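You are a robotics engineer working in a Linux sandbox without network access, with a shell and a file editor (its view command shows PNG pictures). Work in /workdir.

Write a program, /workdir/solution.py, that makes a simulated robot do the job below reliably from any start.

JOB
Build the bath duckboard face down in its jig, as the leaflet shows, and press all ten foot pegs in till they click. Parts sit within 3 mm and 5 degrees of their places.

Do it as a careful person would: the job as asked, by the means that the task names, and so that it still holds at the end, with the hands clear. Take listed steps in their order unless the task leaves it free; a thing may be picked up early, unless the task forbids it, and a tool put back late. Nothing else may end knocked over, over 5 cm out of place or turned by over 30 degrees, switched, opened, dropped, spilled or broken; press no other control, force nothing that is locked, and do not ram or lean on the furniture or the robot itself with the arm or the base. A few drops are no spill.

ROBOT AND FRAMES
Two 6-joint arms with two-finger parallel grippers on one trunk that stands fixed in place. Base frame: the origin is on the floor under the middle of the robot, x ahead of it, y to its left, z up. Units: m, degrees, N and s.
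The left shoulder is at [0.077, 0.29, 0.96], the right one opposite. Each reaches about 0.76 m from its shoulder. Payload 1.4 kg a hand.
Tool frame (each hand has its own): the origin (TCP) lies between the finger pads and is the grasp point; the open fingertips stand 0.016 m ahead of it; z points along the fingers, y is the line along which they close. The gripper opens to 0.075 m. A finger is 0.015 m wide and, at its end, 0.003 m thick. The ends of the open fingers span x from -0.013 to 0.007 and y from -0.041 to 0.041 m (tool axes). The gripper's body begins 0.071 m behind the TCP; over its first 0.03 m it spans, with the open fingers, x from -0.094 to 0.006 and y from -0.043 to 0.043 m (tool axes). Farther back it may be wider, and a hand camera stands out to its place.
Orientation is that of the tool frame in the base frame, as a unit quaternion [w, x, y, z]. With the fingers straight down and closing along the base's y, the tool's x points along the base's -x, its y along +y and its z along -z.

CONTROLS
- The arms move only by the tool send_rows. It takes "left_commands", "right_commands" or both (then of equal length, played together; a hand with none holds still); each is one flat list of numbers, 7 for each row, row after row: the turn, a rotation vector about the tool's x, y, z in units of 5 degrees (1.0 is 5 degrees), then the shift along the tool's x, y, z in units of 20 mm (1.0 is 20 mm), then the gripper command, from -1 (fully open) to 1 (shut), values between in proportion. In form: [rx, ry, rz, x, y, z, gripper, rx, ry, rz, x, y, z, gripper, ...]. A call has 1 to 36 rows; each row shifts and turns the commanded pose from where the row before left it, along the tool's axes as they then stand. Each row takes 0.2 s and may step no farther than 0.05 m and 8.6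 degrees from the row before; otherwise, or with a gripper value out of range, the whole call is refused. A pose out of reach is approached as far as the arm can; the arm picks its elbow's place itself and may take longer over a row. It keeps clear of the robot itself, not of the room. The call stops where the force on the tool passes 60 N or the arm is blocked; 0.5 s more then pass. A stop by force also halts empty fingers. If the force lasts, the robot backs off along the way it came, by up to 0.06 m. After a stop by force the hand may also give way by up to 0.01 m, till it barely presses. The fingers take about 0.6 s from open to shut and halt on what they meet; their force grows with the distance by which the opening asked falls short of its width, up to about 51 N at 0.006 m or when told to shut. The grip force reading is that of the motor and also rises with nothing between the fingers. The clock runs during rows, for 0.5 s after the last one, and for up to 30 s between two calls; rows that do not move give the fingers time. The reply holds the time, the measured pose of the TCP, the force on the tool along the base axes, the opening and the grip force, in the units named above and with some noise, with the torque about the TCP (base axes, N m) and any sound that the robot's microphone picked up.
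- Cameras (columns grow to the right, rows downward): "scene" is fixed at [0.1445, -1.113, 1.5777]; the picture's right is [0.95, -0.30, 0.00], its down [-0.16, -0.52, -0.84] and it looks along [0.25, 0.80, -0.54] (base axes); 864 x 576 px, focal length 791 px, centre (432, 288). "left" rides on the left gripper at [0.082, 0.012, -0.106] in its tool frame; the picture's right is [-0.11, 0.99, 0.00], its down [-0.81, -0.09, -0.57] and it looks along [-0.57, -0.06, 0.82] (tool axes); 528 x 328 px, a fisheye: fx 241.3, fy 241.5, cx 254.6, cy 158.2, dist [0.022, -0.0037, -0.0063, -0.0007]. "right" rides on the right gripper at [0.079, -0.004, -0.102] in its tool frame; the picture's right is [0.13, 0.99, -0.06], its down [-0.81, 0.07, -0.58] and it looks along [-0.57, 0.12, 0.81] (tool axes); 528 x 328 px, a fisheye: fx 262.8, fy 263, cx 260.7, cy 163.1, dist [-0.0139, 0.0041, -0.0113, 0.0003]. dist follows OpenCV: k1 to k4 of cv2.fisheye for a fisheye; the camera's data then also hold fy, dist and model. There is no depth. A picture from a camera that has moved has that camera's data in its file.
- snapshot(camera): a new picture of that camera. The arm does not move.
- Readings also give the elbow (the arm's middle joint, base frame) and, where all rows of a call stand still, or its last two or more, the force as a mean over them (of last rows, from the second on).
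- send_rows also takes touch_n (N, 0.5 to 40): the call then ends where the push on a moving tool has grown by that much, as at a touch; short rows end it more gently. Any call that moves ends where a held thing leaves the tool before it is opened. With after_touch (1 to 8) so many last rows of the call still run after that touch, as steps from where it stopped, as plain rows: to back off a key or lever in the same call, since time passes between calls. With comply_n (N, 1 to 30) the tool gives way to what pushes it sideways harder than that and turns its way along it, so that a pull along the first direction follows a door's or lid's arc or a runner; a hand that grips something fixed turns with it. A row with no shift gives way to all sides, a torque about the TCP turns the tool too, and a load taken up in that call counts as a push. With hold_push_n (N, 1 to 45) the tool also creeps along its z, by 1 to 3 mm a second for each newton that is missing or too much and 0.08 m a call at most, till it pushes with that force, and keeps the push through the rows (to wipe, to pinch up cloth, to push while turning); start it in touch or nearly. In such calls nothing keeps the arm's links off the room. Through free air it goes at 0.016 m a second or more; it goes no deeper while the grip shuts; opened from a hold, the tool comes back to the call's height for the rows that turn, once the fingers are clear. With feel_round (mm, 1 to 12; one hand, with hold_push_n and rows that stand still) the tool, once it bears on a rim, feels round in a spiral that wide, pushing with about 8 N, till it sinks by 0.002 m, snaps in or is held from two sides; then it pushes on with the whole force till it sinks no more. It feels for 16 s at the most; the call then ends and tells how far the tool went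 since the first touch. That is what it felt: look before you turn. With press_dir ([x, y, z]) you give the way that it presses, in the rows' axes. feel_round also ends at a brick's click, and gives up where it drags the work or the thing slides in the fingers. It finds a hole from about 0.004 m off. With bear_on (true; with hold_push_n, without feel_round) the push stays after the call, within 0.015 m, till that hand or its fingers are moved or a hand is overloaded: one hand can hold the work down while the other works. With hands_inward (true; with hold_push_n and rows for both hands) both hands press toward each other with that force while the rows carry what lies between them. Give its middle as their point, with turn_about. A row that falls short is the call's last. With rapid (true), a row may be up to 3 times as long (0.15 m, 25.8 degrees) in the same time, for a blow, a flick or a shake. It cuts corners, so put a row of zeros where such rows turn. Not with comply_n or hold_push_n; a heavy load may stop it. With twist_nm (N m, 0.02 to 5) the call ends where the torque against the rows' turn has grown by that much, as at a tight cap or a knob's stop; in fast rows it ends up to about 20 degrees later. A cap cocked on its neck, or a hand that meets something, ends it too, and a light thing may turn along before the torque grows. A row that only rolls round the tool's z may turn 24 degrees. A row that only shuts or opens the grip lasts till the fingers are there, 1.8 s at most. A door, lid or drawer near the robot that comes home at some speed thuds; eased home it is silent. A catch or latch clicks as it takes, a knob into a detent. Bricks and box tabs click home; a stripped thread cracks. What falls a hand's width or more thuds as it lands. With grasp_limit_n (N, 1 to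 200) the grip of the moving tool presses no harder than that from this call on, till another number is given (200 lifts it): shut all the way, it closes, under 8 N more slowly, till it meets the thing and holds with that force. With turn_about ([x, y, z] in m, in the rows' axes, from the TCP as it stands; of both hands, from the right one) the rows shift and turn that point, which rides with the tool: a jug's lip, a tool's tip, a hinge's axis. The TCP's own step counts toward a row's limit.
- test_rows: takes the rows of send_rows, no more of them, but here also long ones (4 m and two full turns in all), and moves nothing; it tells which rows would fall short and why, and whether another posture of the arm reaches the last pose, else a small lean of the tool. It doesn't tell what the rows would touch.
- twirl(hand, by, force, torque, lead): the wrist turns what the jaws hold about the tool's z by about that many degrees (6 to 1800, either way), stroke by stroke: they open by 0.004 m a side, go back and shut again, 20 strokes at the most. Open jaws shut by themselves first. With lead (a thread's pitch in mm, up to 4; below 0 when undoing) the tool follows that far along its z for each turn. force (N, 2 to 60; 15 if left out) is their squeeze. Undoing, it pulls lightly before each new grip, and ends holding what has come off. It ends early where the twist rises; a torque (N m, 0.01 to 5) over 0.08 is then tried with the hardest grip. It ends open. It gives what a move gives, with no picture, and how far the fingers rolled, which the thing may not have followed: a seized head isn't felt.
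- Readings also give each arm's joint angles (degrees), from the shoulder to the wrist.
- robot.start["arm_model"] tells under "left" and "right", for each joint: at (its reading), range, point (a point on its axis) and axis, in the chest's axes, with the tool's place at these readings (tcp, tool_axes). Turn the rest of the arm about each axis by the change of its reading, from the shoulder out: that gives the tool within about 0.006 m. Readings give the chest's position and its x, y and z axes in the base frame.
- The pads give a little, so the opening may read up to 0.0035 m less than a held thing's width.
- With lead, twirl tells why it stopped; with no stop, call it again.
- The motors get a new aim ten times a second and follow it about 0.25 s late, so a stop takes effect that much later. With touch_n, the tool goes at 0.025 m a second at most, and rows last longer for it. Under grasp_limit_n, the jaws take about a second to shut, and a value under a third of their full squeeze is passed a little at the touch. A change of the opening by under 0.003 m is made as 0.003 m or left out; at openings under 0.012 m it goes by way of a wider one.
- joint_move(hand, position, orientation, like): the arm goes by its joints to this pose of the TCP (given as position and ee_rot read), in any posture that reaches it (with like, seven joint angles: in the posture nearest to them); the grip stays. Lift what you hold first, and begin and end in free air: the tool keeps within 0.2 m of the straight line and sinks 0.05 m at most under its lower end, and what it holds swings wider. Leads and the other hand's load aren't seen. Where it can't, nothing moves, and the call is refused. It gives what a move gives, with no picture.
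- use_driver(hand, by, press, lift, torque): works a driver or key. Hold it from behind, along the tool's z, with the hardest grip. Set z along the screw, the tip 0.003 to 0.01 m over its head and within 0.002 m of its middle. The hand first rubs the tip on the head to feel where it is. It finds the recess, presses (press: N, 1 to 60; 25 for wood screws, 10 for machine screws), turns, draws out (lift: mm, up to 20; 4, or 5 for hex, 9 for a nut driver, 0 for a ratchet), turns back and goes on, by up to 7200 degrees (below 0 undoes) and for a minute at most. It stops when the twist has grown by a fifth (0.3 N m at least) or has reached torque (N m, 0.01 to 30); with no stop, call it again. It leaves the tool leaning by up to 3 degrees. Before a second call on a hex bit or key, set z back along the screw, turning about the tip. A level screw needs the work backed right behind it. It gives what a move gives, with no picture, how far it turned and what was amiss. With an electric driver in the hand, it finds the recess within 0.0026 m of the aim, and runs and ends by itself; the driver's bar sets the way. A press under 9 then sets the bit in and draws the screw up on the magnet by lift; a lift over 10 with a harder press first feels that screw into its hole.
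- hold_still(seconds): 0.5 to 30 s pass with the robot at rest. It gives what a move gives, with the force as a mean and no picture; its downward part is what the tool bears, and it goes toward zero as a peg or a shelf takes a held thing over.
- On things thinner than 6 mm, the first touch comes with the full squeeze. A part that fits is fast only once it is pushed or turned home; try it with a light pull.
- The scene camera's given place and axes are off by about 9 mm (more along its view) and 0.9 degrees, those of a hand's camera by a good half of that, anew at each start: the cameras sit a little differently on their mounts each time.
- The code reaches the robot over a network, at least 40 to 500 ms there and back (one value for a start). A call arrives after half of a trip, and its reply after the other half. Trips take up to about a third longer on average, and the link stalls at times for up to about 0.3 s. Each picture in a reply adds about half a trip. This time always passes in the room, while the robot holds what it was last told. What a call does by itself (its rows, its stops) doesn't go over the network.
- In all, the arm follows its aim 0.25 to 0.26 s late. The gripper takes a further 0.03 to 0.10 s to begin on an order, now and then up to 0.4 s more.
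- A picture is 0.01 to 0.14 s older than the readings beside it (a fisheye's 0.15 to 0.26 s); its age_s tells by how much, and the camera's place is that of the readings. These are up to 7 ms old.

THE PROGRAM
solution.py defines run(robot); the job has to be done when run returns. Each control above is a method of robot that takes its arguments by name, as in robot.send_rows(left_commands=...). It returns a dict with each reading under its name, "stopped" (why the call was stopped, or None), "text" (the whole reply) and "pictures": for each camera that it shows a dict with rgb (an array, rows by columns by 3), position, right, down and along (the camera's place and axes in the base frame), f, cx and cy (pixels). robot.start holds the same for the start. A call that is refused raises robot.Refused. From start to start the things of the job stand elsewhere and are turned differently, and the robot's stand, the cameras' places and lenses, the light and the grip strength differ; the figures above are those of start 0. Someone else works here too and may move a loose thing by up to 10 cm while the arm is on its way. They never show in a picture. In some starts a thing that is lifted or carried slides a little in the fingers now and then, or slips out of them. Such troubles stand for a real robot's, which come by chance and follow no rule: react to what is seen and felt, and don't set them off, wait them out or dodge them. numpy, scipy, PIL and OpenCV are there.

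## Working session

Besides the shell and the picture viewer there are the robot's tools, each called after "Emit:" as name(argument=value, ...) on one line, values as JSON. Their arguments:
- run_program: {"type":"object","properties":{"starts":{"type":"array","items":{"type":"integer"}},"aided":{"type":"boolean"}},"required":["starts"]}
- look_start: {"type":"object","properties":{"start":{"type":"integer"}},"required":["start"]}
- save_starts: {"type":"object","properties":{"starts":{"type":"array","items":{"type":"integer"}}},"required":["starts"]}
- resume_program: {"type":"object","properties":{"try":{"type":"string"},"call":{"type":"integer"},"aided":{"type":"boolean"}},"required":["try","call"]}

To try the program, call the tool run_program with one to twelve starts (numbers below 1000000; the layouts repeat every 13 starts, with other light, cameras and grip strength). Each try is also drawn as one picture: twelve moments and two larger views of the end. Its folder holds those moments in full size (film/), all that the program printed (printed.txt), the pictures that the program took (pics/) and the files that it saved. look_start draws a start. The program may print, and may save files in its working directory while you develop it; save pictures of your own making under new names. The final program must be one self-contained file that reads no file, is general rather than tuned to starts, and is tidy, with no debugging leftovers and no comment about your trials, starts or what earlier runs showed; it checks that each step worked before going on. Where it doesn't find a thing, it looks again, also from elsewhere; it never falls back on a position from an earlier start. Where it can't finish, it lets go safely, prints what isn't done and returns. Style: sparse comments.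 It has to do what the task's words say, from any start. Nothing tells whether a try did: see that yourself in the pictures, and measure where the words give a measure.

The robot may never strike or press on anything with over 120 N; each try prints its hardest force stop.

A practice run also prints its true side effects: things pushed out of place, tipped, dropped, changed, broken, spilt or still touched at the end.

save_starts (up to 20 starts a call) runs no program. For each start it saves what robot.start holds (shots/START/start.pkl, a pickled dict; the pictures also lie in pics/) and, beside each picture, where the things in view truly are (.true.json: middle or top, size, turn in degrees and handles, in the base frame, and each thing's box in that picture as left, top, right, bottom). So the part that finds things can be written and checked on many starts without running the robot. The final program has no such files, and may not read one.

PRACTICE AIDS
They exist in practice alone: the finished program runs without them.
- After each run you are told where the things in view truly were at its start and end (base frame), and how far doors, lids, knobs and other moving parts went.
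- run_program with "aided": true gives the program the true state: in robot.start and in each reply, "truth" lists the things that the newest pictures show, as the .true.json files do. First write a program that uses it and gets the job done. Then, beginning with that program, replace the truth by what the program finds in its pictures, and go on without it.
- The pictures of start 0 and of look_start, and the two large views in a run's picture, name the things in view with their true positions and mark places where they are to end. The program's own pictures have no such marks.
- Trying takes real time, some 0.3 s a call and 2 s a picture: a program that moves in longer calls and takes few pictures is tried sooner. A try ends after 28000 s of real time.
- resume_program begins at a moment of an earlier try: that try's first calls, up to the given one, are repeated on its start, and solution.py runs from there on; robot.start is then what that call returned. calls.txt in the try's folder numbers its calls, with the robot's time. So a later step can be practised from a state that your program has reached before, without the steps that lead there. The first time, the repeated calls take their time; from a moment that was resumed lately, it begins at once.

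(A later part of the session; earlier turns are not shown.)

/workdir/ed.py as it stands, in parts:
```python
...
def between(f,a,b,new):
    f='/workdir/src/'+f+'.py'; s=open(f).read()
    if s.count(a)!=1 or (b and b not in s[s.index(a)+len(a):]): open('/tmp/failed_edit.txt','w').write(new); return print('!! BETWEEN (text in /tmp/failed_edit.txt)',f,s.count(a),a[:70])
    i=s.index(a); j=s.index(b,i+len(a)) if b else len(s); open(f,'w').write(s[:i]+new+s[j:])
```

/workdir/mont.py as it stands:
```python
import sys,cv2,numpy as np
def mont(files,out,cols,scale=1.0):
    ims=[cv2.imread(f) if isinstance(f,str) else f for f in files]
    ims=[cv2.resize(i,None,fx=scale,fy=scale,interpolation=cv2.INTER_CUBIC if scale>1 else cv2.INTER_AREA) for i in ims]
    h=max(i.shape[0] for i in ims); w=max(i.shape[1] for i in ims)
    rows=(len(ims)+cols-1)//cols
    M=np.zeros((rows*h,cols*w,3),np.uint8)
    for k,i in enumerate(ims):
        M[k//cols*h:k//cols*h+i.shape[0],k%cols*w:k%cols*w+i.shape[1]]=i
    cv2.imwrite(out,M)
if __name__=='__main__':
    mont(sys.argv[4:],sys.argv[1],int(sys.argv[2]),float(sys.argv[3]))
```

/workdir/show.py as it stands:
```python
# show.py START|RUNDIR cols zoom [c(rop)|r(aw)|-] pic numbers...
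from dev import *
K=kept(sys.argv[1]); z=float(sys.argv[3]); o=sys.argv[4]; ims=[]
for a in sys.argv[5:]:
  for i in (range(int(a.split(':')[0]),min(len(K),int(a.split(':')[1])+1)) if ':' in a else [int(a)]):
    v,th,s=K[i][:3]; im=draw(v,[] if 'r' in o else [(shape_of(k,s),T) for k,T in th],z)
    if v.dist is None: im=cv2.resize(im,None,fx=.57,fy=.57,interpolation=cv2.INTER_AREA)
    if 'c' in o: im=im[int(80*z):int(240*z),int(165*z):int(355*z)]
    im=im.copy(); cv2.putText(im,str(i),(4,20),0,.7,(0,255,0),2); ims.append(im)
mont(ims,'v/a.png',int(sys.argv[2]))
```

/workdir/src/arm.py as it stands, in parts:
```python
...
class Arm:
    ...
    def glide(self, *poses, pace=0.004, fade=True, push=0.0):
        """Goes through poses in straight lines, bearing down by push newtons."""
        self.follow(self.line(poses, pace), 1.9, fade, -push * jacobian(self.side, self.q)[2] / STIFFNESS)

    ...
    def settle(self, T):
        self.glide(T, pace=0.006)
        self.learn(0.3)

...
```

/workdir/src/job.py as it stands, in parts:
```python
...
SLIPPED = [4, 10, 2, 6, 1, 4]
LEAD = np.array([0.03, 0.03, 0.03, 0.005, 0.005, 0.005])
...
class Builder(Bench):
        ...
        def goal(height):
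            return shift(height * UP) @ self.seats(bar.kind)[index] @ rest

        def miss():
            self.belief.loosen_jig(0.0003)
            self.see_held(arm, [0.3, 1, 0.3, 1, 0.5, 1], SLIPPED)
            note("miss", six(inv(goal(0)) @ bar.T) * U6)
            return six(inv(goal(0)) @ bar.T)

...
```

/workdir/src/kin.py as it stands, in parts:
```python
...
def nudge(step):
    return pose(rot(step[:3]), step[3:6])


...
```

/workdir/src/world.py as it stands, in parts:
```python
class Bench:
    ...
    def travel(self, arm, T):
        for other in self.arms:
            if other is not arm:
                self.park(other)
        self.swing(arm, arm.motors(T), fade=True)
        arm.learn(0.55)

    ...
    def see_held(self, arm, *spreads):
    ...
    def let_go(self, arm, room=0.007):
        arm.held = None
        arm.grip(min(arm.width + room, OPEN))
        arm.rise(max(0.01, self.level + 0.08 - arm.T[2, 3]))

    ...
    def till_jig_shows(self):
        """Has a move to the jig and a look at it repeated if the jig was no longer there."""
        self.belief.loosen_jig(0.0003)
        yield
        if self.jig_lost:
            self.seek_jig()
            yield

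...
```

Emit:
run_program(starts=[113,114,115,116,117,118,119,120])

```text
start 113: the program ran to its end; ended at 1658 s after 508 calls; force stops 0; side effects: none; picture: runs/036_start113/film.png
truly, at the start (base frame, m): duckboard jig middle [0.559, 0.102, 0.754], turned -163.0 degrees; cypress slat middle [0.536, 0.286, 0.745], turned -173.0 degrees; cypress slat middle [0.538, 0.338, 0.745], turned -176.0 degrees; cypress slat middle [0.536, 0.396, 0.745], turned -177.0 degrees; cypress slat middle [0.531, 0.449, 0.745], turned -174.0 degrees; cypress slat middle [0.519, 0.502, 0.745], turned -172.0 degrees; notched batten middle [0.584, -0.081, 0.747], turned 104.0 degrees; notched batten middle [0.588, -0.145, 0.747], turned 100.0 degrees; foot peg middle [0.516, -0.199, 0.758], turned 69.0 degrees; foot peg middle [0.522, -0.245, 0.758], turned -104.0 degrees; foot peg middle [0.509, -0.301, 0.758], turned -12.0 degrees; foot peg middle [0.56, -0.193, 0.758], turned 80.0 degrees; foot peg middle [0.567, -0.238, 0.758], turned -58.0 degrees; foot peg middle [0.574, -0.284, 0.758], turned -96.0 degrees; foot peg middle [0.706, -0.238, 0.747], turned -32.0 degrees; foot peg middle [0.635, -0.302, 0.747], turned 170.0 degrees
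truly, at the end (base frame, m): duckboard jig middle [0.558, 0.102, 0.754], turned -163.0 degrees; cypress slat middle [0.581, 0.023, 0.755], turned -163.0 degrees; cypress slat middle [0.545, 0.142, 0.755], turned -163.0 degrees; cypress slat middle [0.557, 0.102, 0.755], turned -163.0 degrees; cypress slat middle [0.569, 0.062, 0.755], turned -163.0 degrees; cypress slat middle [0.534, 0.181, 0.755], turned -163.0 degrees; notched batten middle [0.496, 0.083, 0.767], turned -163.0 degrees; notched batten middle [0.619, 0.121, 0.767], turned -163.0 degrees; foot peg middle [0.595, 0.2, 0.77], turned 108.0 degrees; foot peg middle [0.496, 0.083, 0.771], turned -70.0 degrees; foot peg middle [0.472, 0.163, 0.77], turned 36.0 degrees; foot peg middle [0.508, 0.044, 0.77], turned 110.0 degrees; foot peg middle [0.52, 0.004, 0.77], turned -34.0 degrees; foot peg middle [0.484, 0.123, 0.77], turned -52.0 degrees; foot peg middle [0.643, 0.041, 0.77], turned 149.0 degrees; foot peg middle [0.607, 0.16, 0.77], turned 108.0 degrees
The duckboard is built, and all ten pegs have clicked.

start 114: the program ran to its end; ended at 1465 s after 478 calls; force stops 0; side effects: none; picture: runs/036_start114/film.png
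truly, at the start (base frame, m): duckboard jig middle [0.533, 0.249, 0.759], turned -67.0 degrees; cypress slat middle [0.48, 0.435, 0.751], turned -173.0 degrees; cypress slat middle [0.427, 0.476, 0.751], turned -167.0 degrees; cypress slat middle [0.484, 0.553, 0.751], turned -174.0 degrees; cypress slat middle [0.468, 0.599, 0.751], turned -173.0 degrees; cypress slat middle [0.45, 0.657, 0.751], turned -175.0 degrees; notched batten middle [0.374, 0.177, 0.749], turned 5.0 degrees; notched batten middle [0.535, 0.029, 0.753], turned 96.0 degrees; foot peg middle [0.443, -0.036, 0.764], turned 64.0 degrees; foot peg middle [0.449, -0.081, 0.764], turned -83.0 degrees; foot peg middle [0.454, -0.127, 0.764], turned -8.0 degrees; foot peg middle [0.487, -0.031, 0.764], turned -81.0 degrees; foot peg middle [0.493, -0.076, 0.764], turned 70.0 degrees; foot peg middle [0.487, -0.143, 0.764], turned 41.0 degrees; foot peg middle [0.615, -0.055, 0.752], turned 66.0 degrees; foot peg middle [0.542, -0.142, 0.752], turned 175.0 degrees
truly, at the end (base frame, m): duckboard jig middle [0.533, 0.249, 0.759], turned -67.0 degrees; cypress slat middle [0.57, 0.265, 0.761], turned 113.0 degrees; cypress slat middle [0.607, 0.281, 0.761], turned -67.0 degrees; cypress slat middle [0.532, 0.249, 0.761], turned 113.0 degrees; cypress slat middle [0.494, 0.234, 0.761], turned 113.0 degrees; cypress slat middle [0.457, 0.218, 0.761], turned 113.0 degrees; notched batten middle [0.556, 0.191, 0.772], turned 113.0 degrees; notched batten middle [0.508, 0.307, 0.772], turned 113.0 degrees; foot peg middle [0.47, 0.292, 0.775], turned 113.0 degrees; foot peg middle [0.508, 0.307, 0.775], turned -34.0 degrees; foot peg middle [0.545, 0.323, 0.776], turned 41.0 degrees; foot peg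 middle [0.433, 0.276, 0.775], turned -46.0 degrees; foot peg middle [0.632, 0.223, 0.776], turned 99.0 degrees; foot peg middle [0.583, 0.339, 0.776], turned 96.0 degrees; foot peg middle [0.519, 0.176, 0.775], turned 63.0 degrees; foot peg middle [0.482, 0.16, 0.775], turned -162.0 degrees
The duckboard is built, and all ten pegs have clicked.

start 115: the program ran to its end; ended at 1174 s after 358 calls; force stops 0; side effects: none; picture: runs/036_start115/film.png
truly, at the start (base frame, m): duckboard jig middle [0.513, 0.11, 0.754], turned -90.0 degrees; cypress slat middle [0.521, 0.273, 0.746], turned 178.0 degrees; cypress slat middle [0.449, 0.328, 0.746], turned 3.0 degrees; cypress slat middle [0.503, 0.381, 0.746], turned -177.0 degrees; cypress slat middle [0.494, 0.437, 0.746], turned -174.0 degrees; cypress slat middle [0.498, 0.492, 0.746], turned -177.0 degrees; notched batten middle [0.469, -0.082, 0.748], turned -78.0 degrees; notched batten middle [0.34, 0.07, 0.74], turned 23.0 degrees; foot peg middle [0.437, -0.18, 0.758], turned -90.0 degrees; foot peg middle [0.439, -0.223, 0.758], turned -69.0 degrees; foot peg middle [0.441, -0.267, 0.758], turned 131.0 degrees; foot peg middle [0.48, -0.178, 0.758], turned -31.0 degrees; foot peg middle [0.482, -0.221, 0.758], turned -50.0 degrees; foot peg middle [0.484, -0.265, 0.758], turned 131.0 degrees; foot peg middle [0.632, -0.178, 0.747], turned -160.0 degrees; foot peg middle [0.654, -0.128, 0.747], turned 144.0 degrees
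truly, at the end (base frame, m): duckboard jig middle [0.513, 0.11, 0.754], turned -90.0 degrees; cypress slat middle [0.514, 0.109, 0.755], turned 90.0 degrees; cypress slat middle [0.435, 0.109, 0.755], turned -89.0 degrees; cypress slat middle [0.592, 0.11, 0.755], turned -90.0 degrees; cypress slat middle [0.553, 0.11, 0.755], turned -90.0 degrees; cypress slat middle [0.475, 0.109, 0.755], turned 90.0 degrees; notched batten middle [0.469, -0.082, 0.748], turned -78.0 degrees; notched batten middle [0.514, 0.05, 0.766], turned 90.0 degrees; foot peg middle [0.437, -0.18, 0.758], turned -90.0 degrees; foot peg middle [0.439, -0.223, 0.758], turned -69.0 degrees; foot peg middle [0.441, -0.267, 0.758], turned 131.0 degrees; foot peg middle [0.48, -0.178, 0.758], turned -31.0 degrees; foot peg middle [0.482, -0.221, 0.758], turned -50.0 degrees; foot peg middle [0.484, -0.265, 0.758], turned 131.0 degrees; foot peg middle [0.631, -0.177, 0.747], turned 147.0 degrees; foot peg middle [0.654, -0.128, 0.747], turned 89.0 degrees
Stopped: no batten was found
Not in place: 1 batten(s), 10 peg(s)

start 116: the program ran to its end; ended at 1631 s after 469 calls; force stops 0; side effects: none; picture: runs/036_start116/film.png
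truly, at the start (base frame, m): duckboard jig middle [0.528, 0.011, 0.754], turned -102.0 degrees; cypress slat middle [0.567, 0.183, 0.746], turned 168.0 degrees; cypress slat middle [0.587, 0.256, 0.746], turned 167.0 degrees; cypress slat middle [0.59, 0.306, 0.746], turned 166.0 degrees; cypress slat middle [0.604, 0.361, 0.746], turned -9.0 degrees; cypress slat middle [0.618, 0.417, 0.746], turned 166.0 degrees; notched batten middle [0.472, -0.152, 0.748], turned 78.0 degrees; notched batten middle [0.459, -0.191, 0.748], turned 75.0 degrees; foot peg middle [0.363, -0.228, 0.758], turned 57.0 degrees; foot peg middle [0.353, -0.271, 0.758], turned 22.0 degrees; foot peg middle [0.342, -0.315, 0.758], turned -66.0 degrees; foot peg middle [0.406, -0.238, 0.758], turned 146.0 degrees; foot peg middle [0.395, -0.282, 0.758], turned -34.0 degrees; foot peg middle [0.385, -0.325, 0.758], turned -14.0 degrees; foot peg middle [0.411, -0.394, 0.74], turned -29.0 degrees; foot peg middle [0.453, -0.402, 0.74], turned -156.0 degrees
truly, at the end (base frame, m): duckboard jig middle [0.527, 0.01, 0.754], turned -102.0 degrees; cypress slat middle [0.606, -0.006, 0.755], turned 78.0 degrees; cypress slat middle [0.488, 0.018, 0.755], turned 78.0 degrees; cypress slat middle [0.566, 0.002, 0.755], turned 78.0 degrees; cypress slat middle [0.448, 0.027, 0.755], turned -102.0 degrees; cypress slat middle [0.527, 0.01, 0.755], turned 78.0 degrees; notched batten middle [0.54, 0.071, 0.767], turned 78.0 degrees; notched batten middle [0.515, -0.05, 0.767], turned 78.0 degrees; foot peg middle [0.461, 0.087, 0.77], turned 92.0 degrees; foot peg middle [0.436, -0.034, 0.77], turned 51.0 degrees; foot peg middle [0.475, -0.043, 0.77], turned -29.0 degrees; foot peg middle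 [0.593, -0.067, 0.77], turned 162.0 degrees; foot peg middle [0.554, -0.059, 0.77], turned -10.0 degrees; foot peg middle [0.515, -0.051, 0.77], turned 16.0 degrees; foot peg middle [0.54, 0.071, 0.77], turned 165.0 degrees; foot peg middle [0.618, 0.055, 0.77], turned -149.0 degrees
The duckboard is built, and all ten pegs have clicked.

start 117: the program ran to its end; ended at 1875 s after 538 calls; force stops 0; side effects: none; picture: runs/036_start117/film.png
truly, at the start (base frame, m): duckboard jig middle [0.567, 0.061, 0.767], turned -85.0 degrees; cypress slat middle [0.37, 0.131, 0.751], turned -92.0 degrees; cypress slat middle [0.555, 0.273, 0.759], turned 180.0 degrees; cypress slat middle [0.533, 0.326, 0.759], turned 177.0 degrees; cypress slat middle [0.528, 0.405, 0.759], turned -180.0 degrees; cypress slat middle [0.534, 0.454, 0.759], turned -178.0 degrees; notched batten middle [0.54, -0.126, 0.761], turned 86.0 degrees; notched batten middle [0.46, -0.178, 0.761], turned -88.0 degrees; foot peg middle [0.464, -0.247, 0.772], turned -90.0 degrees; foot peg middle [0.466, -0.292, 0.772], turned 45.0 degrees; foot peg middle [0.467, -0.338, 0.772], turned -88.0 degrees; foot peg middle [0.509, -0.245, 0.772], turned 10.0 degrees; foot peg middle [0.51, -0.291, 0.772], turned -132.0 degrees; foot peg middle [0.512, -0.336, 0.772], turned 178.0 degrees; foot peg middle [0.664, -0.231, 0.76], turned 123.0 degrees; foot peg middle [0.629, -0.313, 0.76], turned -100.0 degrees
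truly, at the end (base frame, m): duckboard jig middle [0.565, 0.059, 0.767], turned -84.0 degrees; cypress slat middle [0.605, 0.063, 0.769], turned 96.0 degrees; cypress slat middle [0.484, 0.051, 0.769], turned 96.0 degrees; cypress slat middle [0.565, 0.059, 0.769], turned 96.0 degrees; cypress slat middle [0.524, 0.055, 0.769], turned 96.0 degrees; cypress slat middle [0.646, 0.067, 0.769], turned 96.0 degrees; notched batten middle [0.559, 0.122, 0.78], turned 96.0 degrees; notched batten middle [0.57, -0.003, 0.78], turned -84.0 degrees; foot peg middle [0.571, -0.004, 0.784], turned -81.0 degrees; foot peg middle [0.611, 0.0, 0.784], turned 59.0 degrees; foot peg middle [0.49, -0.012, 0.784], turned -72.0 degrees; foot peg middle [0.477, 0.114, 0.784], turned 34.0 degrees; foot peg middle [0.518, 0.118, 0.784], turned -103.0 degrees; foot peg middle [0.53, -0.008, 0.784], turned -162.0 degrees; foot peg middle [0.64, 0.13, 0.783], turned 175.0 degrees; foot peg middle [0.599, 0.126, 0.784], turned -113.0 degrees
The duckboard is built, and all ten pegs have clicked.

start 118: the program ran to its end; ended at 1446 s after 456 calls; force stops 0; side effects: none; picture: runs/036_start118/film.png
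truly, at the start (base frame, m): duckboard jig middle [0.559, -0.022, 0.755], turned 5.0 degrees; cypress slat middle [0.572, 0.154, 0.747], turned 175.0 degrees; cypress slat middle [0.56, 0.217, 0.747], turned -178.0 degrees; cypress slat middle [0.57, 0.28, 0.747], turned 1.0 degrees; cypress slat middle [0.571, 0.349, 0.747], turned 177.0 degrees; cypress slat middle [0.574, 0.393, 0.747], turned 178.0 degrees; notched batten middle [0.549, -0.164, 0.749], turned 93.0 degrees; notched batten middle [0.556, -0.234, 0.749], turned 96.0 degrees; foot peg middle [0.458, -0.279, 0.76], turned 37.0 degrees; foot peg middle [0.457, -0.323, 0.76], turned -92.0 degrees; foot peg middle [0.455, -0.367, 0.76], turned -35.0 degrees; foot peg middle [0.502, -0.28, 0.76], turned 60.0 degrees; foot peg middle [0.5, -0.324, 0.76], turned -176.0 degrees; foot peg middle [0.499, -0.368, 0.76], turned 89.0 degrees; foot peg middle [0.628, -0.397, 0.749], turned -9.0 degrees; foot peg middle [0.613, -0.321, 0.749], turned -91.0 degrees
truly, at the end (base frame, m): duckboard jig middle [0.558, -0.022, 0.755], turned 5.0 degrees; cypress slat middle [0.558, -0.023, 0.757], turned -175.0 degrees; cypress slat middle [0.561, -0.062, 0.757], turned -175.0 degrees; cypress slat middle [0.565, -0.101, 0.757], turned -175.0 degrees; cypress slat middle [0.554, 0.017, 0.757], turned -175.0 degrees; cypress slat middle [0.55, 0.056, 0.757], turned -175.0 degrees; notched batten middle [0.497, -0.029, 0.768], turned -175.0 degrees; notched batten middle [0.619, -0.017, 0.768], turned -175.0 degrees; foot peg middle [0.493, 0.011, 0.771], turned 68.0 degrees; foot peg middle [0.622, -0.056, 0.771], turned -68.0 degrees; foot peg middle [0.501, -0.068, 0.771], turned -5.0 degrees; foot peg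 middle [0.504, -0.107, 0.771], turned 78.0 degrees; foot peg middle [0.497, -0.028, 0.771], turned -153.0 degrees; foot peg middle [0.626, -0.095, 0.771], turned 119.0 degrees; foot peg middle [0.619, -0.017, 0.771], turned 118.0 degrees; foot peg middle [0.615, 0.023, 0.771], turned -137.0 degrees
The duckboard is built, and all ten pegs have clicked.

start 119: the program ran to its end; ended at 2104 s after 638 calls; force stops 0; side effects: none; picture: runs/036_start119/film.png
truly, at the start (base frame, m): duckboard jig middle [0.552, -0.106, 0.76], turned -98.0 degrees; cypress slat middle [0.556, 0.065, 0.752], turned 166.0 degrees; cypress slat middle [0.572, 0.126, 0.752], turned 164.0 degrees; cypress slat middle [0.6, 0.182, 0.752], turned -15.0 degrees; cypress slat middle [0.618, 0.235, 0.752], turned 167.0 degrees; cypress slat middle [0.623, 0.284, 0.752], turned 166.0 degrees; notched batten middle [0.409, -0.242, 0.754], turned -118.0 degrees; notched batten middle [0.464, -0.326, 0.754], turned 76.0 degrees; foot peg middle [0.362, -0.361, 0.764], turned 61.0 degrees; foot peg middle [0.351, -0.404, 0.764], turned -104.0 degrees; foot peg middle [0.32, -0.444, 0.764], turned 119.0 degrees; foot peg middle [0.405, -0.371, 0.764], turned 71.0 degrees; foot peg middle [0.394, -0.415, 0.764], turned -19.0 degrees; foot peg middle [0.383, -0.459, 0.764], turned 108.0 degrees; foot peg middle [0.435, -0.513, 0.753], turned -73.0 degrees; foot peg middle [0.41, -0.543, 0.746], turned -137.0 degrees
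truly, at the end (base frame, m): duckboard jig middle [0.55, -0.106, 0.76], turned -98.0 degrees; cypress slat middle [0.63, -0.117, 0.761], turned -98.0 degrees; cypress slat middle [0.59, -0.111, 0.761], turned 82.0 degrees; cypress slat middle [0.55, -0.105, 0.761], turned -98.0 degrees; cypress slat middle [0.47, -0.094, 0.761], turned 82.0 degrees; cypress slat middle [0.51, -0.1, 0.761], turned 82.0 degrees; notched batten middle [0.559, -0.044, 0.773], turned -98.0 degrees; notched batten middle [0.541, -0.167, 0.773], turned 82.0 degrees; foot peg middle [0.581, -0.173, 0.776], turned 86.0 degrees; foot peg middle [0.519, -0.038, 0.776], turned -54.0 degrees; foot peg middle [0.541, -0.167, 0.777], turned 167.0 degrees; foot peg middle [0.501, -0.161, 0.776], turned 100.0 degrees; foot peg middle [0.461, -0.156, 0.776], turned 19.0 degrees; foot peg middle [0.479, -0.032, 0.776], turned 172.0 degrees; foot peg middle [0.599, -0.05, 0.776], turned -123.0 degrees; foot peg middle [0.639, -0.055, 0.776], turned -54.0 degrees
The duckboard is built, and all ten pegs have clicked.

start 120: the program ran to its end; ended at 1509 s after 451 calls; force stops 0; side effects: none; picture: runs/036_start120/film.png
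truly, at the start (base frame, m): duckboard jig middle [0.531, 0.046, 0.76], turned -89.0 degrees; cypress slat middle [0.541, 0.241, 0.752], turned 178.0 degrees; cypress slat middle [0.541, 0.295, 0.752], turned 175.0 degrees; cypress slat middle [0.554, 0.354, 0.752], turned 175.0 degrees; cypress slat middle [0.543, 0.417, 0.752], turned -7.0 degrees; cypress slat middle [0.551, 0.47, 0.752], turned 172.0 degrees; notched batten middle [0.514, -0.129, 0.754], turned 93.0 degrees; notched batten middle [0.483, -0.18, 0.754], turned -89.0 degrees; foot peg middle [0.398, -0.23, 0.764], turned 77.0 degrees; foot peg middle [0.394, -0.277, 0.764], turned -137.0 degrees; foot peg middle [0.391, -0.323, 0.764], turned -61.0 degrees; foot peg middle [0.444, -0.234, 0.764], turned -13.0 degrees; foot peg middle [0.44, -0.28, 0.764], turned -65.0 degrees; foot peg middle [0.436, -0.327, 0.764], turned -20.0 degrees; foot peg middle [0.585, -0.232, 0.753], turned 87.0 degrees; foot peg middle [0.505, -0.367, 0.753], turned -154.0 degrees
truly, at the end (base frame, m): duckboard jig middle [0.531, 0.046, 0.76], turned -89.0 degrees; cypress slat middle [0.573, 0.046, 0.761], turned 91.0 degrees; cypress slat middle [0.615, 0.047, 0.761], turned 91.0 degrees; cypress slat middle [0.489, 0.045, 0.761], turned 91.0 degrees; cypress slat middle [0.531, 0.046, 0.761], turned -89.0 degrees; cypress slat middle [0.447, 0.044, 0.761], turned 91.0 degrees; notched batten middle [0.53, 0.11, 0.773], turned 91.0 degrees; notched batten middle [0.532, -0.019, 0.773], turned -89.0 degrees; foot peg middle [0.488, 0.11, 0.777], turned 111.0 degrees; foot peg middle [0.448, -0.02, 0.776], turned -103.0 degrees; foot peg middle [0.532, -0.019, 0.777], turned -25.0 degrees; foot peg middle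 [0.616, -0.018, 0.777], turned 10.0 degrees; foot peg middle [0.49, -0.02, 0.777], turned -41.0 degrees; foot peg middle [0.446, 0.109, 0.777], turned 29.0 degrees; foot peg middle [0.53, 0.11, 0.776], turned 170.0 degrees; foot peg middle [0.614, 0.111, 0.776], turned 171.0 degrees
The duckboard is built, and all ten pegs have clicked.
```

```bash
cd /workdir && cat ed.py && python - <<'EOF'
from ed import *
between('job','''        for _ in self.till_jig_shows():
            self.travel(arm, goal(0.03)''','''        self.let_go(arm)
        view, left''','''        def line_up():
            for _ in range(3):
                arm.settle(goal(0.011) @ inv(arm.hold))
                if 0.1 * abs(miss()[2]) + norm((bar.T - goal(0))[:2, 3]) < 0.002:
                    return

        def sinks_in():
            # A command far below a bar that is held up would shove it outward, so the command keeps near it.
            lead, height = np.zeros(6), -0.002
            for push in (0, 1.5, 1.5, 1.5, 2.5):
                arm.glide(goal(height - 0.003) @ nudge(lead) @ inv(arm.hold), pace=0.002, push=push)
                error, height = miss(), (bar.T - goal(0))[2, 3]
                if height + max(0.1 * abs(error[1]), 0.0012) < 0.0035:
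                    return True
                lead = np.clip(0.6 * lead - error * [0, 0.7, 1.3, 1.3, 1.3, 0], -LEAD, LEAD)
            return False

        for _ in self.till_jig_shows():
            self.travel(arm, goal(0.03) @ inv(arm.hold))
            self.see_held(arm, [1.5, 3, 1.5, 2, 2, 2], SLIPPED)
        for _ in range(3):
            line_up()
            if sinks_in():
                break
''')
EOF
sed -n 112,160p src/job.py; python sm.py 036 113 114 115 116 117 118 119 120
```

```text
def sub(f,a,b):
    f='/workdir/src/'+f+'.py'; s=open(f).read()
    if s.count(a)!=1: return print('!! SUB',f,s.count(a),a[:70])
    open(f,'w').write(s.replace(a,b))
def between(f,a,b,new):
    f='/workdir/src/'+f+'.py'; s=open(f).read()
    if s.count(a)!=1 or (b and b not in s[s.index(a)+len(a):]): open('/tmp/failed_edit.txt','w').write(new); return print('!! BETWEEN (text in /tmp/failed_edit.txt)',f,s.count(a),a[:70])
    i=s.index(a); j=s.index(b,i+len(a)) if b else len(s); open(f,'w').write(s[:i]+new+s[j:])
            raise Failure("the fingers did not close on it")
        arm.held, arm.hold = bar, inv(arm.T) @ bar.T
        arm.rise(0.035)

    def set_down(self, arm, T):
        self.travel(arm, shift(0.035 * UP) @ T @ inv(arm.hold))
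        arm.glide(shift(-0.002 * UP) @ T @ inv(arm.hold))
        arm.held.T, arm.held = T, None
        arm.grip(arm.width + 0.008)
        arm.glide(arm.T @ shift(-0.025 * UP), fade=False)
        self.let_go(arm, 0)

    def seat_bar(self, arm, bar, index, rest):
        def goal(height):
            return shift(height * UP) @ self.seats(bar.kind)[index] @ rest

        def miss():
            self.belief.loosen_jig(0.0003)
            self.see_held(arm, [0.3, 1, 0.3, 1, 0.5, 1], SLIPPED)
            note("miss", six(inv(goal(0)) @ bar.T) * U6)
            return six(inv(goal(0)) @ bar.T)

        def line_up():
            for _ in range(3):
                arm.settle(goal(0.011) @ inv(arm.hold))
                if 0.1 * abs(miss()[2]) + norm((bar.T - goal(0))[:2, 3]) < 0.002:
                    return

        def sinks_in():
            # A command far below a bar that is held up would shove it outward, so the command keeps near it.
            lead, height = np.zeros(6), -0.002
            for push in (0, 1.5, 1.5, 1.5, 2.5):
                arm.glide(goal(height - 0.003) @ nudge(lead) @ inv(arm.hold), pace=0.002, push=push)
                error, height = miss(), (bar.T - goal(0))[2, 3]
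                if height + max(0.1 * abs(error[1]), 0.0012) < 0.0035:
                    return True
                lead = np.clip(0.6 * lead - error * [0, 0.7, 1.3, 1.3, 1.3, 0], -LEAD, LEAD)
            return False

        for _ in self.till_jig_shows():
            self.travel(arm, goal(0.03) @ inv(arm.hold))
            self.see_held(arm, [1.5, 3, 1.5, 2, 2, 2], SLIPPED)
        for _ in range(3):
            line_up()
            if sinks_in():
                break
        self.let_go(arm)
        view, left = self.look(arm), bar.T
        bar.T = self.seats(bar.kind)[index] @ pose(about(2, yaw_of(rest)), np.zeros(3))
== 113 MOVED  | c54 s0l 2 m3 z-0.2 | c70 s1l 1 m4 z0.7 | c88 s2l 0 m4 z0.5 | c114 s3l 0 m4 z0.9 | c142 s4l 0 m2 z1.3 | c159 b1r 0 | c172 b1l 2 m3 z-0.5 | c191 b0r 3 m2 z0.4 | c223 p81 Ur t30 l0 o32>0 w15 x1 snap24 z-0.9 | c242 p84 Ur t35 l0 o32>1 w15 x1 snap24 z-0.1 | c261 p87 Ur t35 l0 o32>2 w15 x1 snap24 z-0.2 | c280 p90 Ur t40 l0 o32>3 w15 x1 snap24 z0.1 | c299 p93 Ur t40 l0 o32>4 w15 x1 snap22 z0.0 | c318 p96 Ul t50 l0 o32>9 w15 x2 snap19 z-0.5 | c341 p99 Lr t40 l0 o46>lay-by w29 | c360 p101 Ll t-35 l0 o32>6 w15 x1 snap22 z0.2 | c379 p104 Lr t33 l-16 o26>lay-by w9 | c397 p106 Ll t-30 l0 o32>8 w15 x1 snap22 z0.1 | c416 p109 Lr t27 l24 o20>lay-by w6 | c434 p111 Ll t-30 l0 o32>7 w15 x1 snap22 z0.9 | c453 p114 Lr t44 l8 o26>lay-by w13 | c471 p116 Lr t5 l0 o32>lay-by w15 | c488 p118 Ll t-35 l0 o32>5 w15 x1 snap22 z1.7
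== 114 MOVED  | c50 s4l 1 m2 z-0.6 | c64 s3l 0 m2 z0.2 | c78 s2l 0 m2 z-0.1 | c92 s1l 0 m2 z-0.6 | c106 s0l 0 m2 z-0.1 | c122 b1l 0 m2 z0.2 | c139 b0l 1 m3 z0.4 | c171 p63 Ul t30 l0 o32>5 w15 x3 snap24 z-0.6 | c200 p66 Ul t20 l0 o32>1 w15 x1 snap22 z0.5 | c218 p69 Ul t20 l0 o32>0 w15 x1 snap22 z0.2 | c236 p72 Ul t20 l0 o32>2 w14 x1 snap22 z-0.4 | c254 p75 Ul t30 l0 o32>3 w15 x4 snap22 z0.3 | c281 p78 Ul t35 l0 o32>4 w15 x1 snap22 z0.1 | c299 p81 Lr t-35 l0 o32>7 w14 x1 snap24 z-0.0 | c322 p84 Ll t44 l-8 o32>lay-by w17 | c339 p86 Ll t-35 l0 o32>6 w15 x2 snap22 z-0.3 | c361 p89 Lr t30 l0 o26>lay-by w9 | c376 p91 Lr t-35 l0 o32>9 w15 x1 snap22 z-0.5 | c394 p94 Lr t40 l-8 o26>lay-by w0 FAILED the fingers did not close on the peg 0.00 
 c403 p96 Ll t38 l-16 o26>lay-by w0 FAILED the fingers did not close on the peg 0.00 
 c416 p98 Ll t36 l-24 o46>lay-by w0 FAILED the fingers did not close on the peg 0.00 
 c429 p100 Ll t38 l-16 o26>lay-by w0 FAILED the fingers did not close on the peg 0.00 
 c442 p102 Ll t38 l-16 o26>lay-by w9 | c457 p104 Ll t-35 l0 o32>8 w14 x1 snap24 z-0.6
== 115 MOVED  | c51 s0l 3 m2 z-0.8 | c66 s1l 0 m2 z0.4 | c82 s2l 0 m4 z-0.6 | c100 s3l 0 m2 z-0.4 | c114 s4r 1 FAILED it is not where it was 47.90 
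 c123 p43 s4r 1.00 FAILED it is not where it was 47.90 
 c132 p45 s4r 1.00 FAILED it is not where it was 47.90 
 c141 p47 s4r 1.00 FAILED it is not where it was 47.90 
 c150 p49 s4r 1.00 FAILED it is not where it was 47.90 
 c159 p51 s4r 1.00 FAILED it is not where it was 47.90 
 c168 p53 s4r 1.01 FAILED it is not where it was 47.90 
 c177 p55 s4r 1.01 FAILED it is not where it was 47.90 
 c186 p57 s4r 1.01 FAILED it is not where it was 47.90 
 c195 p59 s4r 1.01 FAILED it is not where it was 47.90 
 c204 p61 s4r 1.01 FAILED it is not where it was 47.90 
 c213 p63 s4r 1.01 FAILED it is not where it was 47.90 
 c222 p65 s4r 1.01 FAILED it is not where it was 47.90 
 c231 p67 s4r 1.01 FAILED it is not where it was 47.90 
 c240 p69 s4r 1.01 FAILED it is not where it was 47.90 
 c249 p71 s4r 1.01 FAILED it is not where it was 47.90 
 c258 p73 s4r 1.01 FAILED it is not where it was 47.90 
 c267 p75 s4r 1.01 FAILED it is not where it was 47.90 
 c276 p77 s4l 4.63 m3 z-0.5 | c302 b0l 0 m4 z-1.4
== 116 MOVED  | c50 s0l 0 | c62 s0r 3 m2 z-0.6 | c80 s1l 5 m2 z1.5 | c95 s2l 2 m2 z-0.3 | c109 s3l 0 m2 z-0.8 | c123 s4l 1 m2 z0.0 | c139 b1l 2 m15 z0.6 | c182 b0r 0 MOVED  m2 z0.6 | c223 p81 Ur t30 l0 o32>0 w14 x1 snap24 z-1.2 | c242 p84 Lr t-33 l16 o32>5 w14 x4 snap22 z0.2 | c270 p87 Ur t20 l0 o32>4 w14 x1 snap24 z-0.7 | c289 p90 Ur t20 l0 o32>2 w14 x1 snap22 z-0.2 | c307 p93 Ur t25 l0 o32>1 w14 x1 snap22 z-1.4 | c325 p96 Ur t20 l0 o32>3 w14 x1 snap22 z-0.5 | c343 p99 Ur t25 l0 o32>9 w14 x1 snap24 z-1.2 | c362 p102 Lr t15 l0 o32>lay-by w14 | c375 p104 Lr t-35 l0 o32>6 w14 x1 snap24 z-0.3 | c394 p107 Lr t20 l0 o32>lay-by w14 MOVED  
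 c412 p110 Ll t-35 l0 o32>7 w14 x1 snap19 z0.1 | c430 p113 Lr t20 l0 o32>lay-by w14 MOVED  
 c448 p116 Ll t-35 l0 o32>8 w14 x1 snap22 z0.2
== 117 MOVED  | c51 s4l 7 m3 z1.4 | c69 s3l 3 m4 z-0.5 | c88 s2l 1 m2 z-1.0 | c103 s1l 0 m2 z-1.0 | c117 s0l 0 m2 z-0.4 | c133 b1r 1 m2 z-0.3 | c152 b0l 3 m3 z0.4 | c188 p67 Ur t40 l0 o32>3 w15 x1 snap15 z0.3 | c205 p70 Ur t35 l0 o32>2 w15 x1 snap22 z-0.6 | c223 p73 Lr t30 l-8 o26>lay-by w9 | c236 p75 Lr t-35 l0 o32>4 w15 x1 snapNone z16.7 FAILED the peg is not in its hole 14.80 
 c268 p80 Ur t25 l0 o32>1 w15 x1 snap19 z-0.2 | c285 p83 Ur t20 l0 o32>0 w15 x2 snap27 z-0.4 | c309 p86 Ur t35 l0 o32>5 w15 x1 snap22 z-0.7 | c327 p89 Ur t40 l0 o32>6 w15 x1 snap19 z-0.0 | c344 p92 Lr t10 l8 o32>lay-by FAILED the peg is not where it was 30.20 
 c350 p94 Lr t40 l8 o32>lay-by w17 | c366 p96 Ll t-25 l0 o32>9 w15 x1 snap15 z0.0 | c382 p99 Lr t-35 l0 o32>8 w15 x1 snap19 z-0.1 | c401 p102 Lr t-35 l0 o32>7 w15 x2 snap19 z0.9 | c500 p137 Lr t10 l8 o32>lay-by w15 | c516 p139 Ll t-25 l0 o32>4 w15 x2 snap19 z-0.0
== 118 MOVED  | c50 s0l 0 FAILED it is not where it was 48.10 
 c57 p20 s0l 0.18 | c69 s0r 1 m2 z-0.7 | c85 s1l 2 m3 z-0.4 | c103 s2l 2 m3 z-0.6 | c119 s3l 1 m3 z-0.7 | c135 s4l 1 m2 z-0.8 | c151 b1r 6 m3 z0.3 | c172 b0r 0 m2 z-0.3 | c198 p68 Ur t35 l0 o32>8 w14 x2 snap19 z-0.3 | c219 p71 Ur t45 l0 o32>9 w14 x1 snap19 z-0.6 | c236 p74 Lr t25 l8 o32>lay-by w15 | c252 p76 Ll t-35 l0 o32>7 w14 x1 snap19 z-0.6 | c270 p79 Ur t20 l0 o32>2 FAILED the peg is not where it was 32.10 
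 c277 p81 Ur t20 l0 o32>0 w14 x2 snap19 z-1.8 | c298 p84 Ur t20 l0 o32>2 w14 x2 snap19 z-1.5 | c319 p87 Ur t25 l0 o32>3 w14 x3 snap22 z-1.8 | c345 p90 Ur t20 l0 o32>1 w14 x1 snap19 z-0.9 | c362 p93 Lr t30 l8 o26>lay-by w8 | c375 p95 Lr t-35 l0 o32>4 w14 x1 snap19 z-0.4 | c398 p100 Lr t20 l-8 o26>lay-by w8 | c412 p102 Lr t-35 l0 o32>6 w14 x1 snap15 z-0.7 | c437 p109 Ur t50 l0 o32>5 w14 x1 snap19 z-0.8
== 119 MOVED  | c50 s0r 4 m3 z-0.5 | c67 s1l 0 | c80 s1r 2 m2 z-0.0 | c99 s2l 0 | c112 s2r 0 m2 z0.0 | c128 s3l 3 m3 z0.2 | c145 s4l 1 m4 z0.5 | c165 b1r 1 m3 z-0.1 | c184 b0r 0 m2 z0.7 | c212 p69 Lr t15 l0 o32>lay-by w14 | c227 p71 Lr t-30 l0 o32>4 w14 x1 snap19 z1.4 | c244 p74 Ur t20 l0 o32>7 w14 x1 snap24 z-0.1 | c264 p77 Ur t20 l0 o32>8 w14 x2 snap19 z-1.0 | c285 p80 Ur t20 l0 o32>1 w14 x1 snap22 z-0.7 | c304 p83 Ur t20 l0 o32>6 w14 x2 snap22 z-0.9 | c326 p86 Ur t20 l0 o32>5 w14 x2 snap22 z-1.5 | c348 p89 Ur t20 l0 o32>0 w14 x1 snap19 z-0.9 | c365 p92 Lr t20 l0 o32>lay-by w14 | c380 p94 Lr t-5 l0 o32>lay-by w16 | c397 p96 Lr t20 l0 o32>lay-by w14 | c413 p98 Lr t-35 l0 o32>9 w14 x2 snap19 z1.1 | c467 p114 Ll t-35 l8 o32>2 FAILED the peg is not where it was 31.90 
 c473 p116 Lr t-35 l0 o32>3 FAILED the peg is not where it was 32.90 
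 c560 p150 Lr t0 l0 o32>lay-by w17 | c576 p152 Lr t-30 l0 o32>3 w14 x2 snap22 z0.8 | c612 p162 Lr t-30 l0 o32>2 w14 x3 snap19 z0.9
== 120 MOVED  | c50 s4l 6 m4 z2.4 | c70 s3l 3 m4 z-0.1 | c90 s2l 1 m2 z-0.2 | c106 s1l 0 m4 z-1.8 | c124 s0l 0 m2 z-0.3 | c140 b1r 1 m4 z-0.2 | c161 b0r 2 m3 z-0.6 | c192 p71 Ur t40 l0 o32>4 w15 x1 snap22 z2.0 | c210 p74 Ur t35 l0 o32>3 w15 x1 snap19 z-0.1 | c227 p77 Ur t25 l0 o32>2 w16 x1 snap15 z-0.6 | c243 p80 Ur t20 l0 o32>0 w15 x2 snapNone z1.5 | c270 p84 Ur t20 l0 o32>0 w16 x0 snap15 z0.1 | c279 p85 Ur t20 l0 o32>1 w15 x1 snap15 z0.5 | c295 p88 Ur t30 l0 o32>5 w15 x3 snap22 z-1.0 | c321 p91 Ur t35 l0 o32>6 w15 x1 snap22 z-0.1 | c339 p94 Lr t20 l-8 o32>lay-by w15 | c354 p96 Ll t-35 l0 o32>7 w15 x2 snap19 z0.6 | c376 p99 Lr t40 l0 o20>lay-by w6 | c392 p101 Ll t-35 l0 o32>9 w15 x2 snap24 z0.5 | c415 p104 Lr t20 l0 o32>lay-by w15 | c432 p106 Ll t-35 l0 o32>8 w15 x1 snap19 z0.5
```

```bash
cd /workdir && grep -E "found |plan|block" runs/036_start115/notes.txt | cut -c1-120 | awk 'NR<22 || NR>62'; grep -E "^c1(1[4-9]|2[0-3]) " runs/036_start115/notes.txt | cut -c1-140; python show.py runs/036_start115 2 1 - 42 43
```

```text
c51 t188 p18 block 0.74 43 [415.7 433.9 771.4] 91.95
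c51 t188 p18 found slat [490.3 435.0 752.9] 6.08 1.00
c51 t188 p18 found slat [494.5 490.9 753.2] 2.53 1.00
c51 t188 p18 found slat [499.2 378.8 753.1] 2.57 1.00
c51 t188 p18 found slat [445.8 325.7 752.7] 3.10 1.00
c51 t188 p18 found slat [516.7 270.3 753.1] -2.32 1.00
c51 t188 p18 found slat [486.4 -88.8 751.6] 11.97 0.88
c51 t188 p18 plan slat 0 left 2.60 0 tilt -5.00 along 0.00 roll 4.00
c66 t234 p23 plan slat 1 left 0.41 0 tilt 0.00 along 0.01 roll 0.00
c82 t278 p29 plan slat 2 left 0.29 0 tilt 0.00 along 0.00 roll 0.00
c100 t325 p36 plan slat 3 left 0.32 0 tilt 5.00 along 0.00 roll 0.00
c114 t364 p41 plan slat 4 right 1.00 0 tilt 25.00 along -0.00 roll 0.00
c123 t398 p43 found slat [445.5 325.9 753.3] 3.05 1.00
c123 t398 p43 found slat [486.3 -88.3 752.2] 11.39 0.88
c123 t398 p43 plan slat 4 right 1.00 0 tilt 25.00 along -0.00 roll 0.00
c132 t428 p45 found slat [445.5 325.9 753.3] 3.04 1.00
c132 t428 p45 found slat [486.3 -88.2 752.2] 11.39 0.88
c132 t428 p45 plan slat 4 right 1.00 0 tilt 25.00 along -0.00 roll 0.00
c141 t459 p47 found slat [445.2 326.2 753.8] 2.96 1.00
c141 t459 p47 found slat [486.3 -88.2 752.3] 11.37 0.88
c141 t459 p47 plan slat 4 right 1.00 0 tilt 25.00 along -0.00 roll 0.00
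c267 t887 p75 found slat [486.5 -88.1 752.3] 11.26 0.88
c267 t887 p75 plan slat 4 right 1.01 0 tilt 25.00 along -0.00 roll 0.00
c276 t917 p77 found slat [445.1 326.3 753.7] 2.91 1.00
c276 t917 p77 plan slat 4 left 4.63 0 tilt 25.00 along 0.06 roll 4.00
c302 t995 p87 found batten [332.3 71.7 753.3] -67.16 1.00
c302 t995 p87 plan batten 0 left 0.27 0 tilt 10.00 along -0.01 roll 0.00
c339 t1108 p102 found slat [442.2 -84.0 748.4] 11.99 1.00
c114 t364 p40   jig left 0.85 82 [0.01 -0.02 0.15 1.2 -0.08 0.40] 1.72
c114 t364 p41   refit slat 1.00 65 [-0.20 0.08 -0.10 0.52 -0.36 -0.44]
c114 t364 p41 LEFT [0.20 -0.08 -0.10 -0.52 0.36 -0.44]
c114 t364 p41 plan slat 4 right 1.00 0 tilt 25.00 along -0.00 roll 0.00
c118 t383 p41   jig right 0.65 77 [-0.13 0.03 0.09 1.9 0.22 0.78] 2.09
c118 t383 p42   refit slat 0.40 27 [0.26 0.15 0.21 2.7 11.5 -0.09]
c118 t383 p42 FAILED it is not where it was 47.90
c123 t398 p42   jig scene 0.78 198 [0.11 -0.03 -0.02 -0.13 -0.27 0.61] 1.72
c123 t398 p43 found slat [445.5 325.9 753.3] 3.05 1.00
c123 t398 p43 found slat [486.3 -88.3 752.2] 11.39 0.88
c123 t398 p43 plan slat 4 right 1.00 0 tilt 25.00 along -0.00 roll 0.00Traceback (most recent call last):
  File "/workdir/show.py", line 3, in <module>
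    K=kept(sys.argv[1]); z=float(sys.argv[3]); o=sys.argv[4]; ims=[]
  File "/workdir/dev.py", line 39, in kept
    K=unflat(pickle.load(open(rundir(r)+'/kept.pkl','rb')))
                         ~~~~^^^^^^^^^^^^^^^^^^^^^^^^^^^^
FileNotFoundError: [Errno 2] No such file or directory: '/workdir/runs/runs/036_start115/kept.pkl'
```

View /workdir/v/a.png

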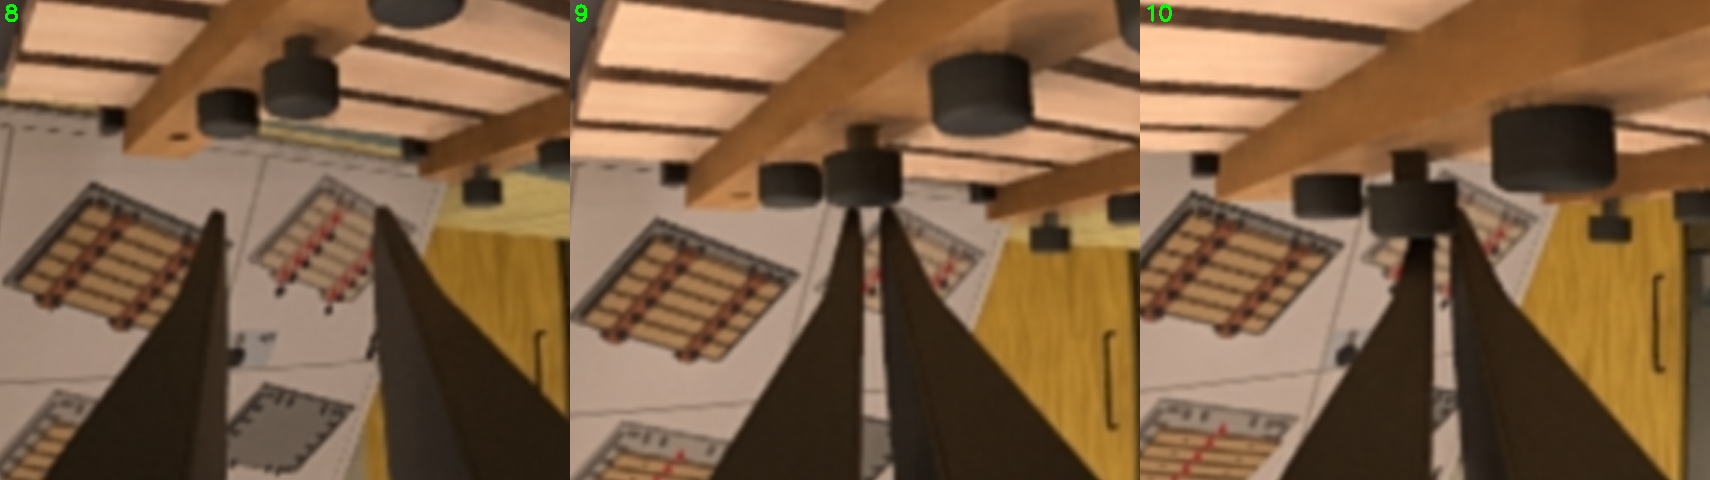

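```bash
cd /workdir && cat dev.py show.py; python show.py 036_start115 2 1 - 18 87 102 42
```

```text
import pickle,json,glob,sys,os
for f in [f for f in 'kin cam shapes fit find belief arm plan world job pegs debug'.split() if os.path.exists(f'/workdir/src/{f}.py')]:
    exec(open(f'/workdir/src/{f}.py').read())
from mont import mont
np.set_printoptions(precision=4,suppress=True,linewidth=170)
def truth(s):
    th={}
    for c in ['scene','left','right']:
        for t in json.load(open(f'/workdir/shots/{s}/pics/000_{c}.true.json'))['things']: th[(t['name'],tuple(t['centre']))]=t
    return list(th.values())
def start(s): return pickle.load(open(f'/workdir/shots/{s}/start.pkl','rb'))
def bgr(a): return np.ascontiguousarray(np.clip(a,0,255).astype(np.uint8)[...,::-1])
def tool0(st,side):
    m=st['arm_model'][side]
    return pose(Rotation.from_matrix(np.array(m['tool_axes']).T).as_matrix(), np.array(m['tcp']) + [0, 0, 0.96])
def survey(s):
    d=pickle.load(open(f'/workdir/runs/007_start{s}/log.pkl','rb'))
    return d['start'],[e for e in d['log'] if e['kind']=='pic']

def qread(r,side):
    a=np.array(r[side+'_joint angles'])[[0,1,3,4,5,6]]; a[4]-=90
    q=a*DEG*([-1,1,1,1,1,-1] if side=='left' else [1,1,1,1,-1,1])
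    T=forward(side,q);J=jacobian(side,q); w=r[side+'_ee_rot']
    e=np.r_[(r[side+'_position']-T[:3,3])/1e-4,rotvec(Rotation.from_quat(w[1:]+w[:1]).as_matrix()@T[:3,:3].T)/8e-4,np.zeros(6)]
    return q+np.linalg.lstsq(np.r_[J[:3]/1e-4,J[3:]/8e-4,np.eye(6)/6e-4],e,rcond=None)[0]
def draw(v,items,k=2,mask=False):
    im=cv2.resize(bgr(v.rgb*(0.6+0.4*v.usable[...,None]) if mask else v.rgb),None,fx=k,fy=k,interpolation=cv2.INTER_CUBIC)
    for S,T in items:
        for u in (trace(v,S,T)[1]+0.5)*k-0.5: cv2.circle(im,tuple(int(round(x*8)) for x in u),8,(0,0,255),-1,cv2.LINE_AA,3)
    return im
def jig_truth(th):
    j=[t for t in th if 'jig' in t['name']][0]; s=(j['size'][0]+j['size'][1])/0.51
    return pose(rot([0,0,j['yaw']*DEG]),j['centre'][:2]+[j['foot_top_z'][0]+0.010*s]),s
U6=np.array([1/DEG]*3+[1e3]*3)
def shape_of(kind,s):
    return {'jig':lambda:jig_shape(s),'slat':lambda:drilled_shape(s,SLAT,SLAT_HOLES),'batten':lambda:drilled_shape(s,BATTEN,BATTEN_HOLES),'block':lambda:drilled_shape(s,BLOCK,[]),'peg':lambda:PegShape(s)}[kind]()
def rundir(r): return sorted(glob.glob(f'/workdir/runs/*_start{r}'))[-1] if '_' not in str(r) else f'/workdir/runs/{r}'
def kept(r):
    K=unflat(pickle.load(open(rundir(r)+'/kept.pkl','rb')))
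    class L:
        def __len__(s): return len(K)
        def __getitem__(s,i):
            v=copy.copy(K[i][0]); v.usable=np.float32(np.unpackbits(v.usable)).reshape(v.rgb.shape[:2]); v.rgb=np.float32(v.rgb); return [v]+K[i][1:]
    return L()
# show.py START|RUNDIR cols zoom [c(rop)|r(aw)|-] pic numbers...
from dev import *
K=kept(sys.argv[1]); z=float(sys.argv[3]); o=sys.argv[4]; ims=[]
for a in sys.argv[5:]:
  for i in (range(int(a.split(':')[0]),min(len(K),int(a.split(':')[1])+1)) if ':' in a else [int(a)]):
    v,th,s=K[i][:3]; im=draw(v,[] if 'r' in o else [(shape_of(k,s),T) for k,T in th],z)
    if v.dist is None: im=cv2.resize(im,None,fx=.57,fy=.57,interpolation=cv2.INTER_AREA)
    if 'c' in o: im=im[int(80*z):int(240*z),int(165*z):int(355*z)]
    im=im.copy(); cv2.putText(im,str(i),(4,20),0,.7,(0,255,0),2); ims.append(im)
mont(ims,'v/a.png',int(sys.argv[2]))
```

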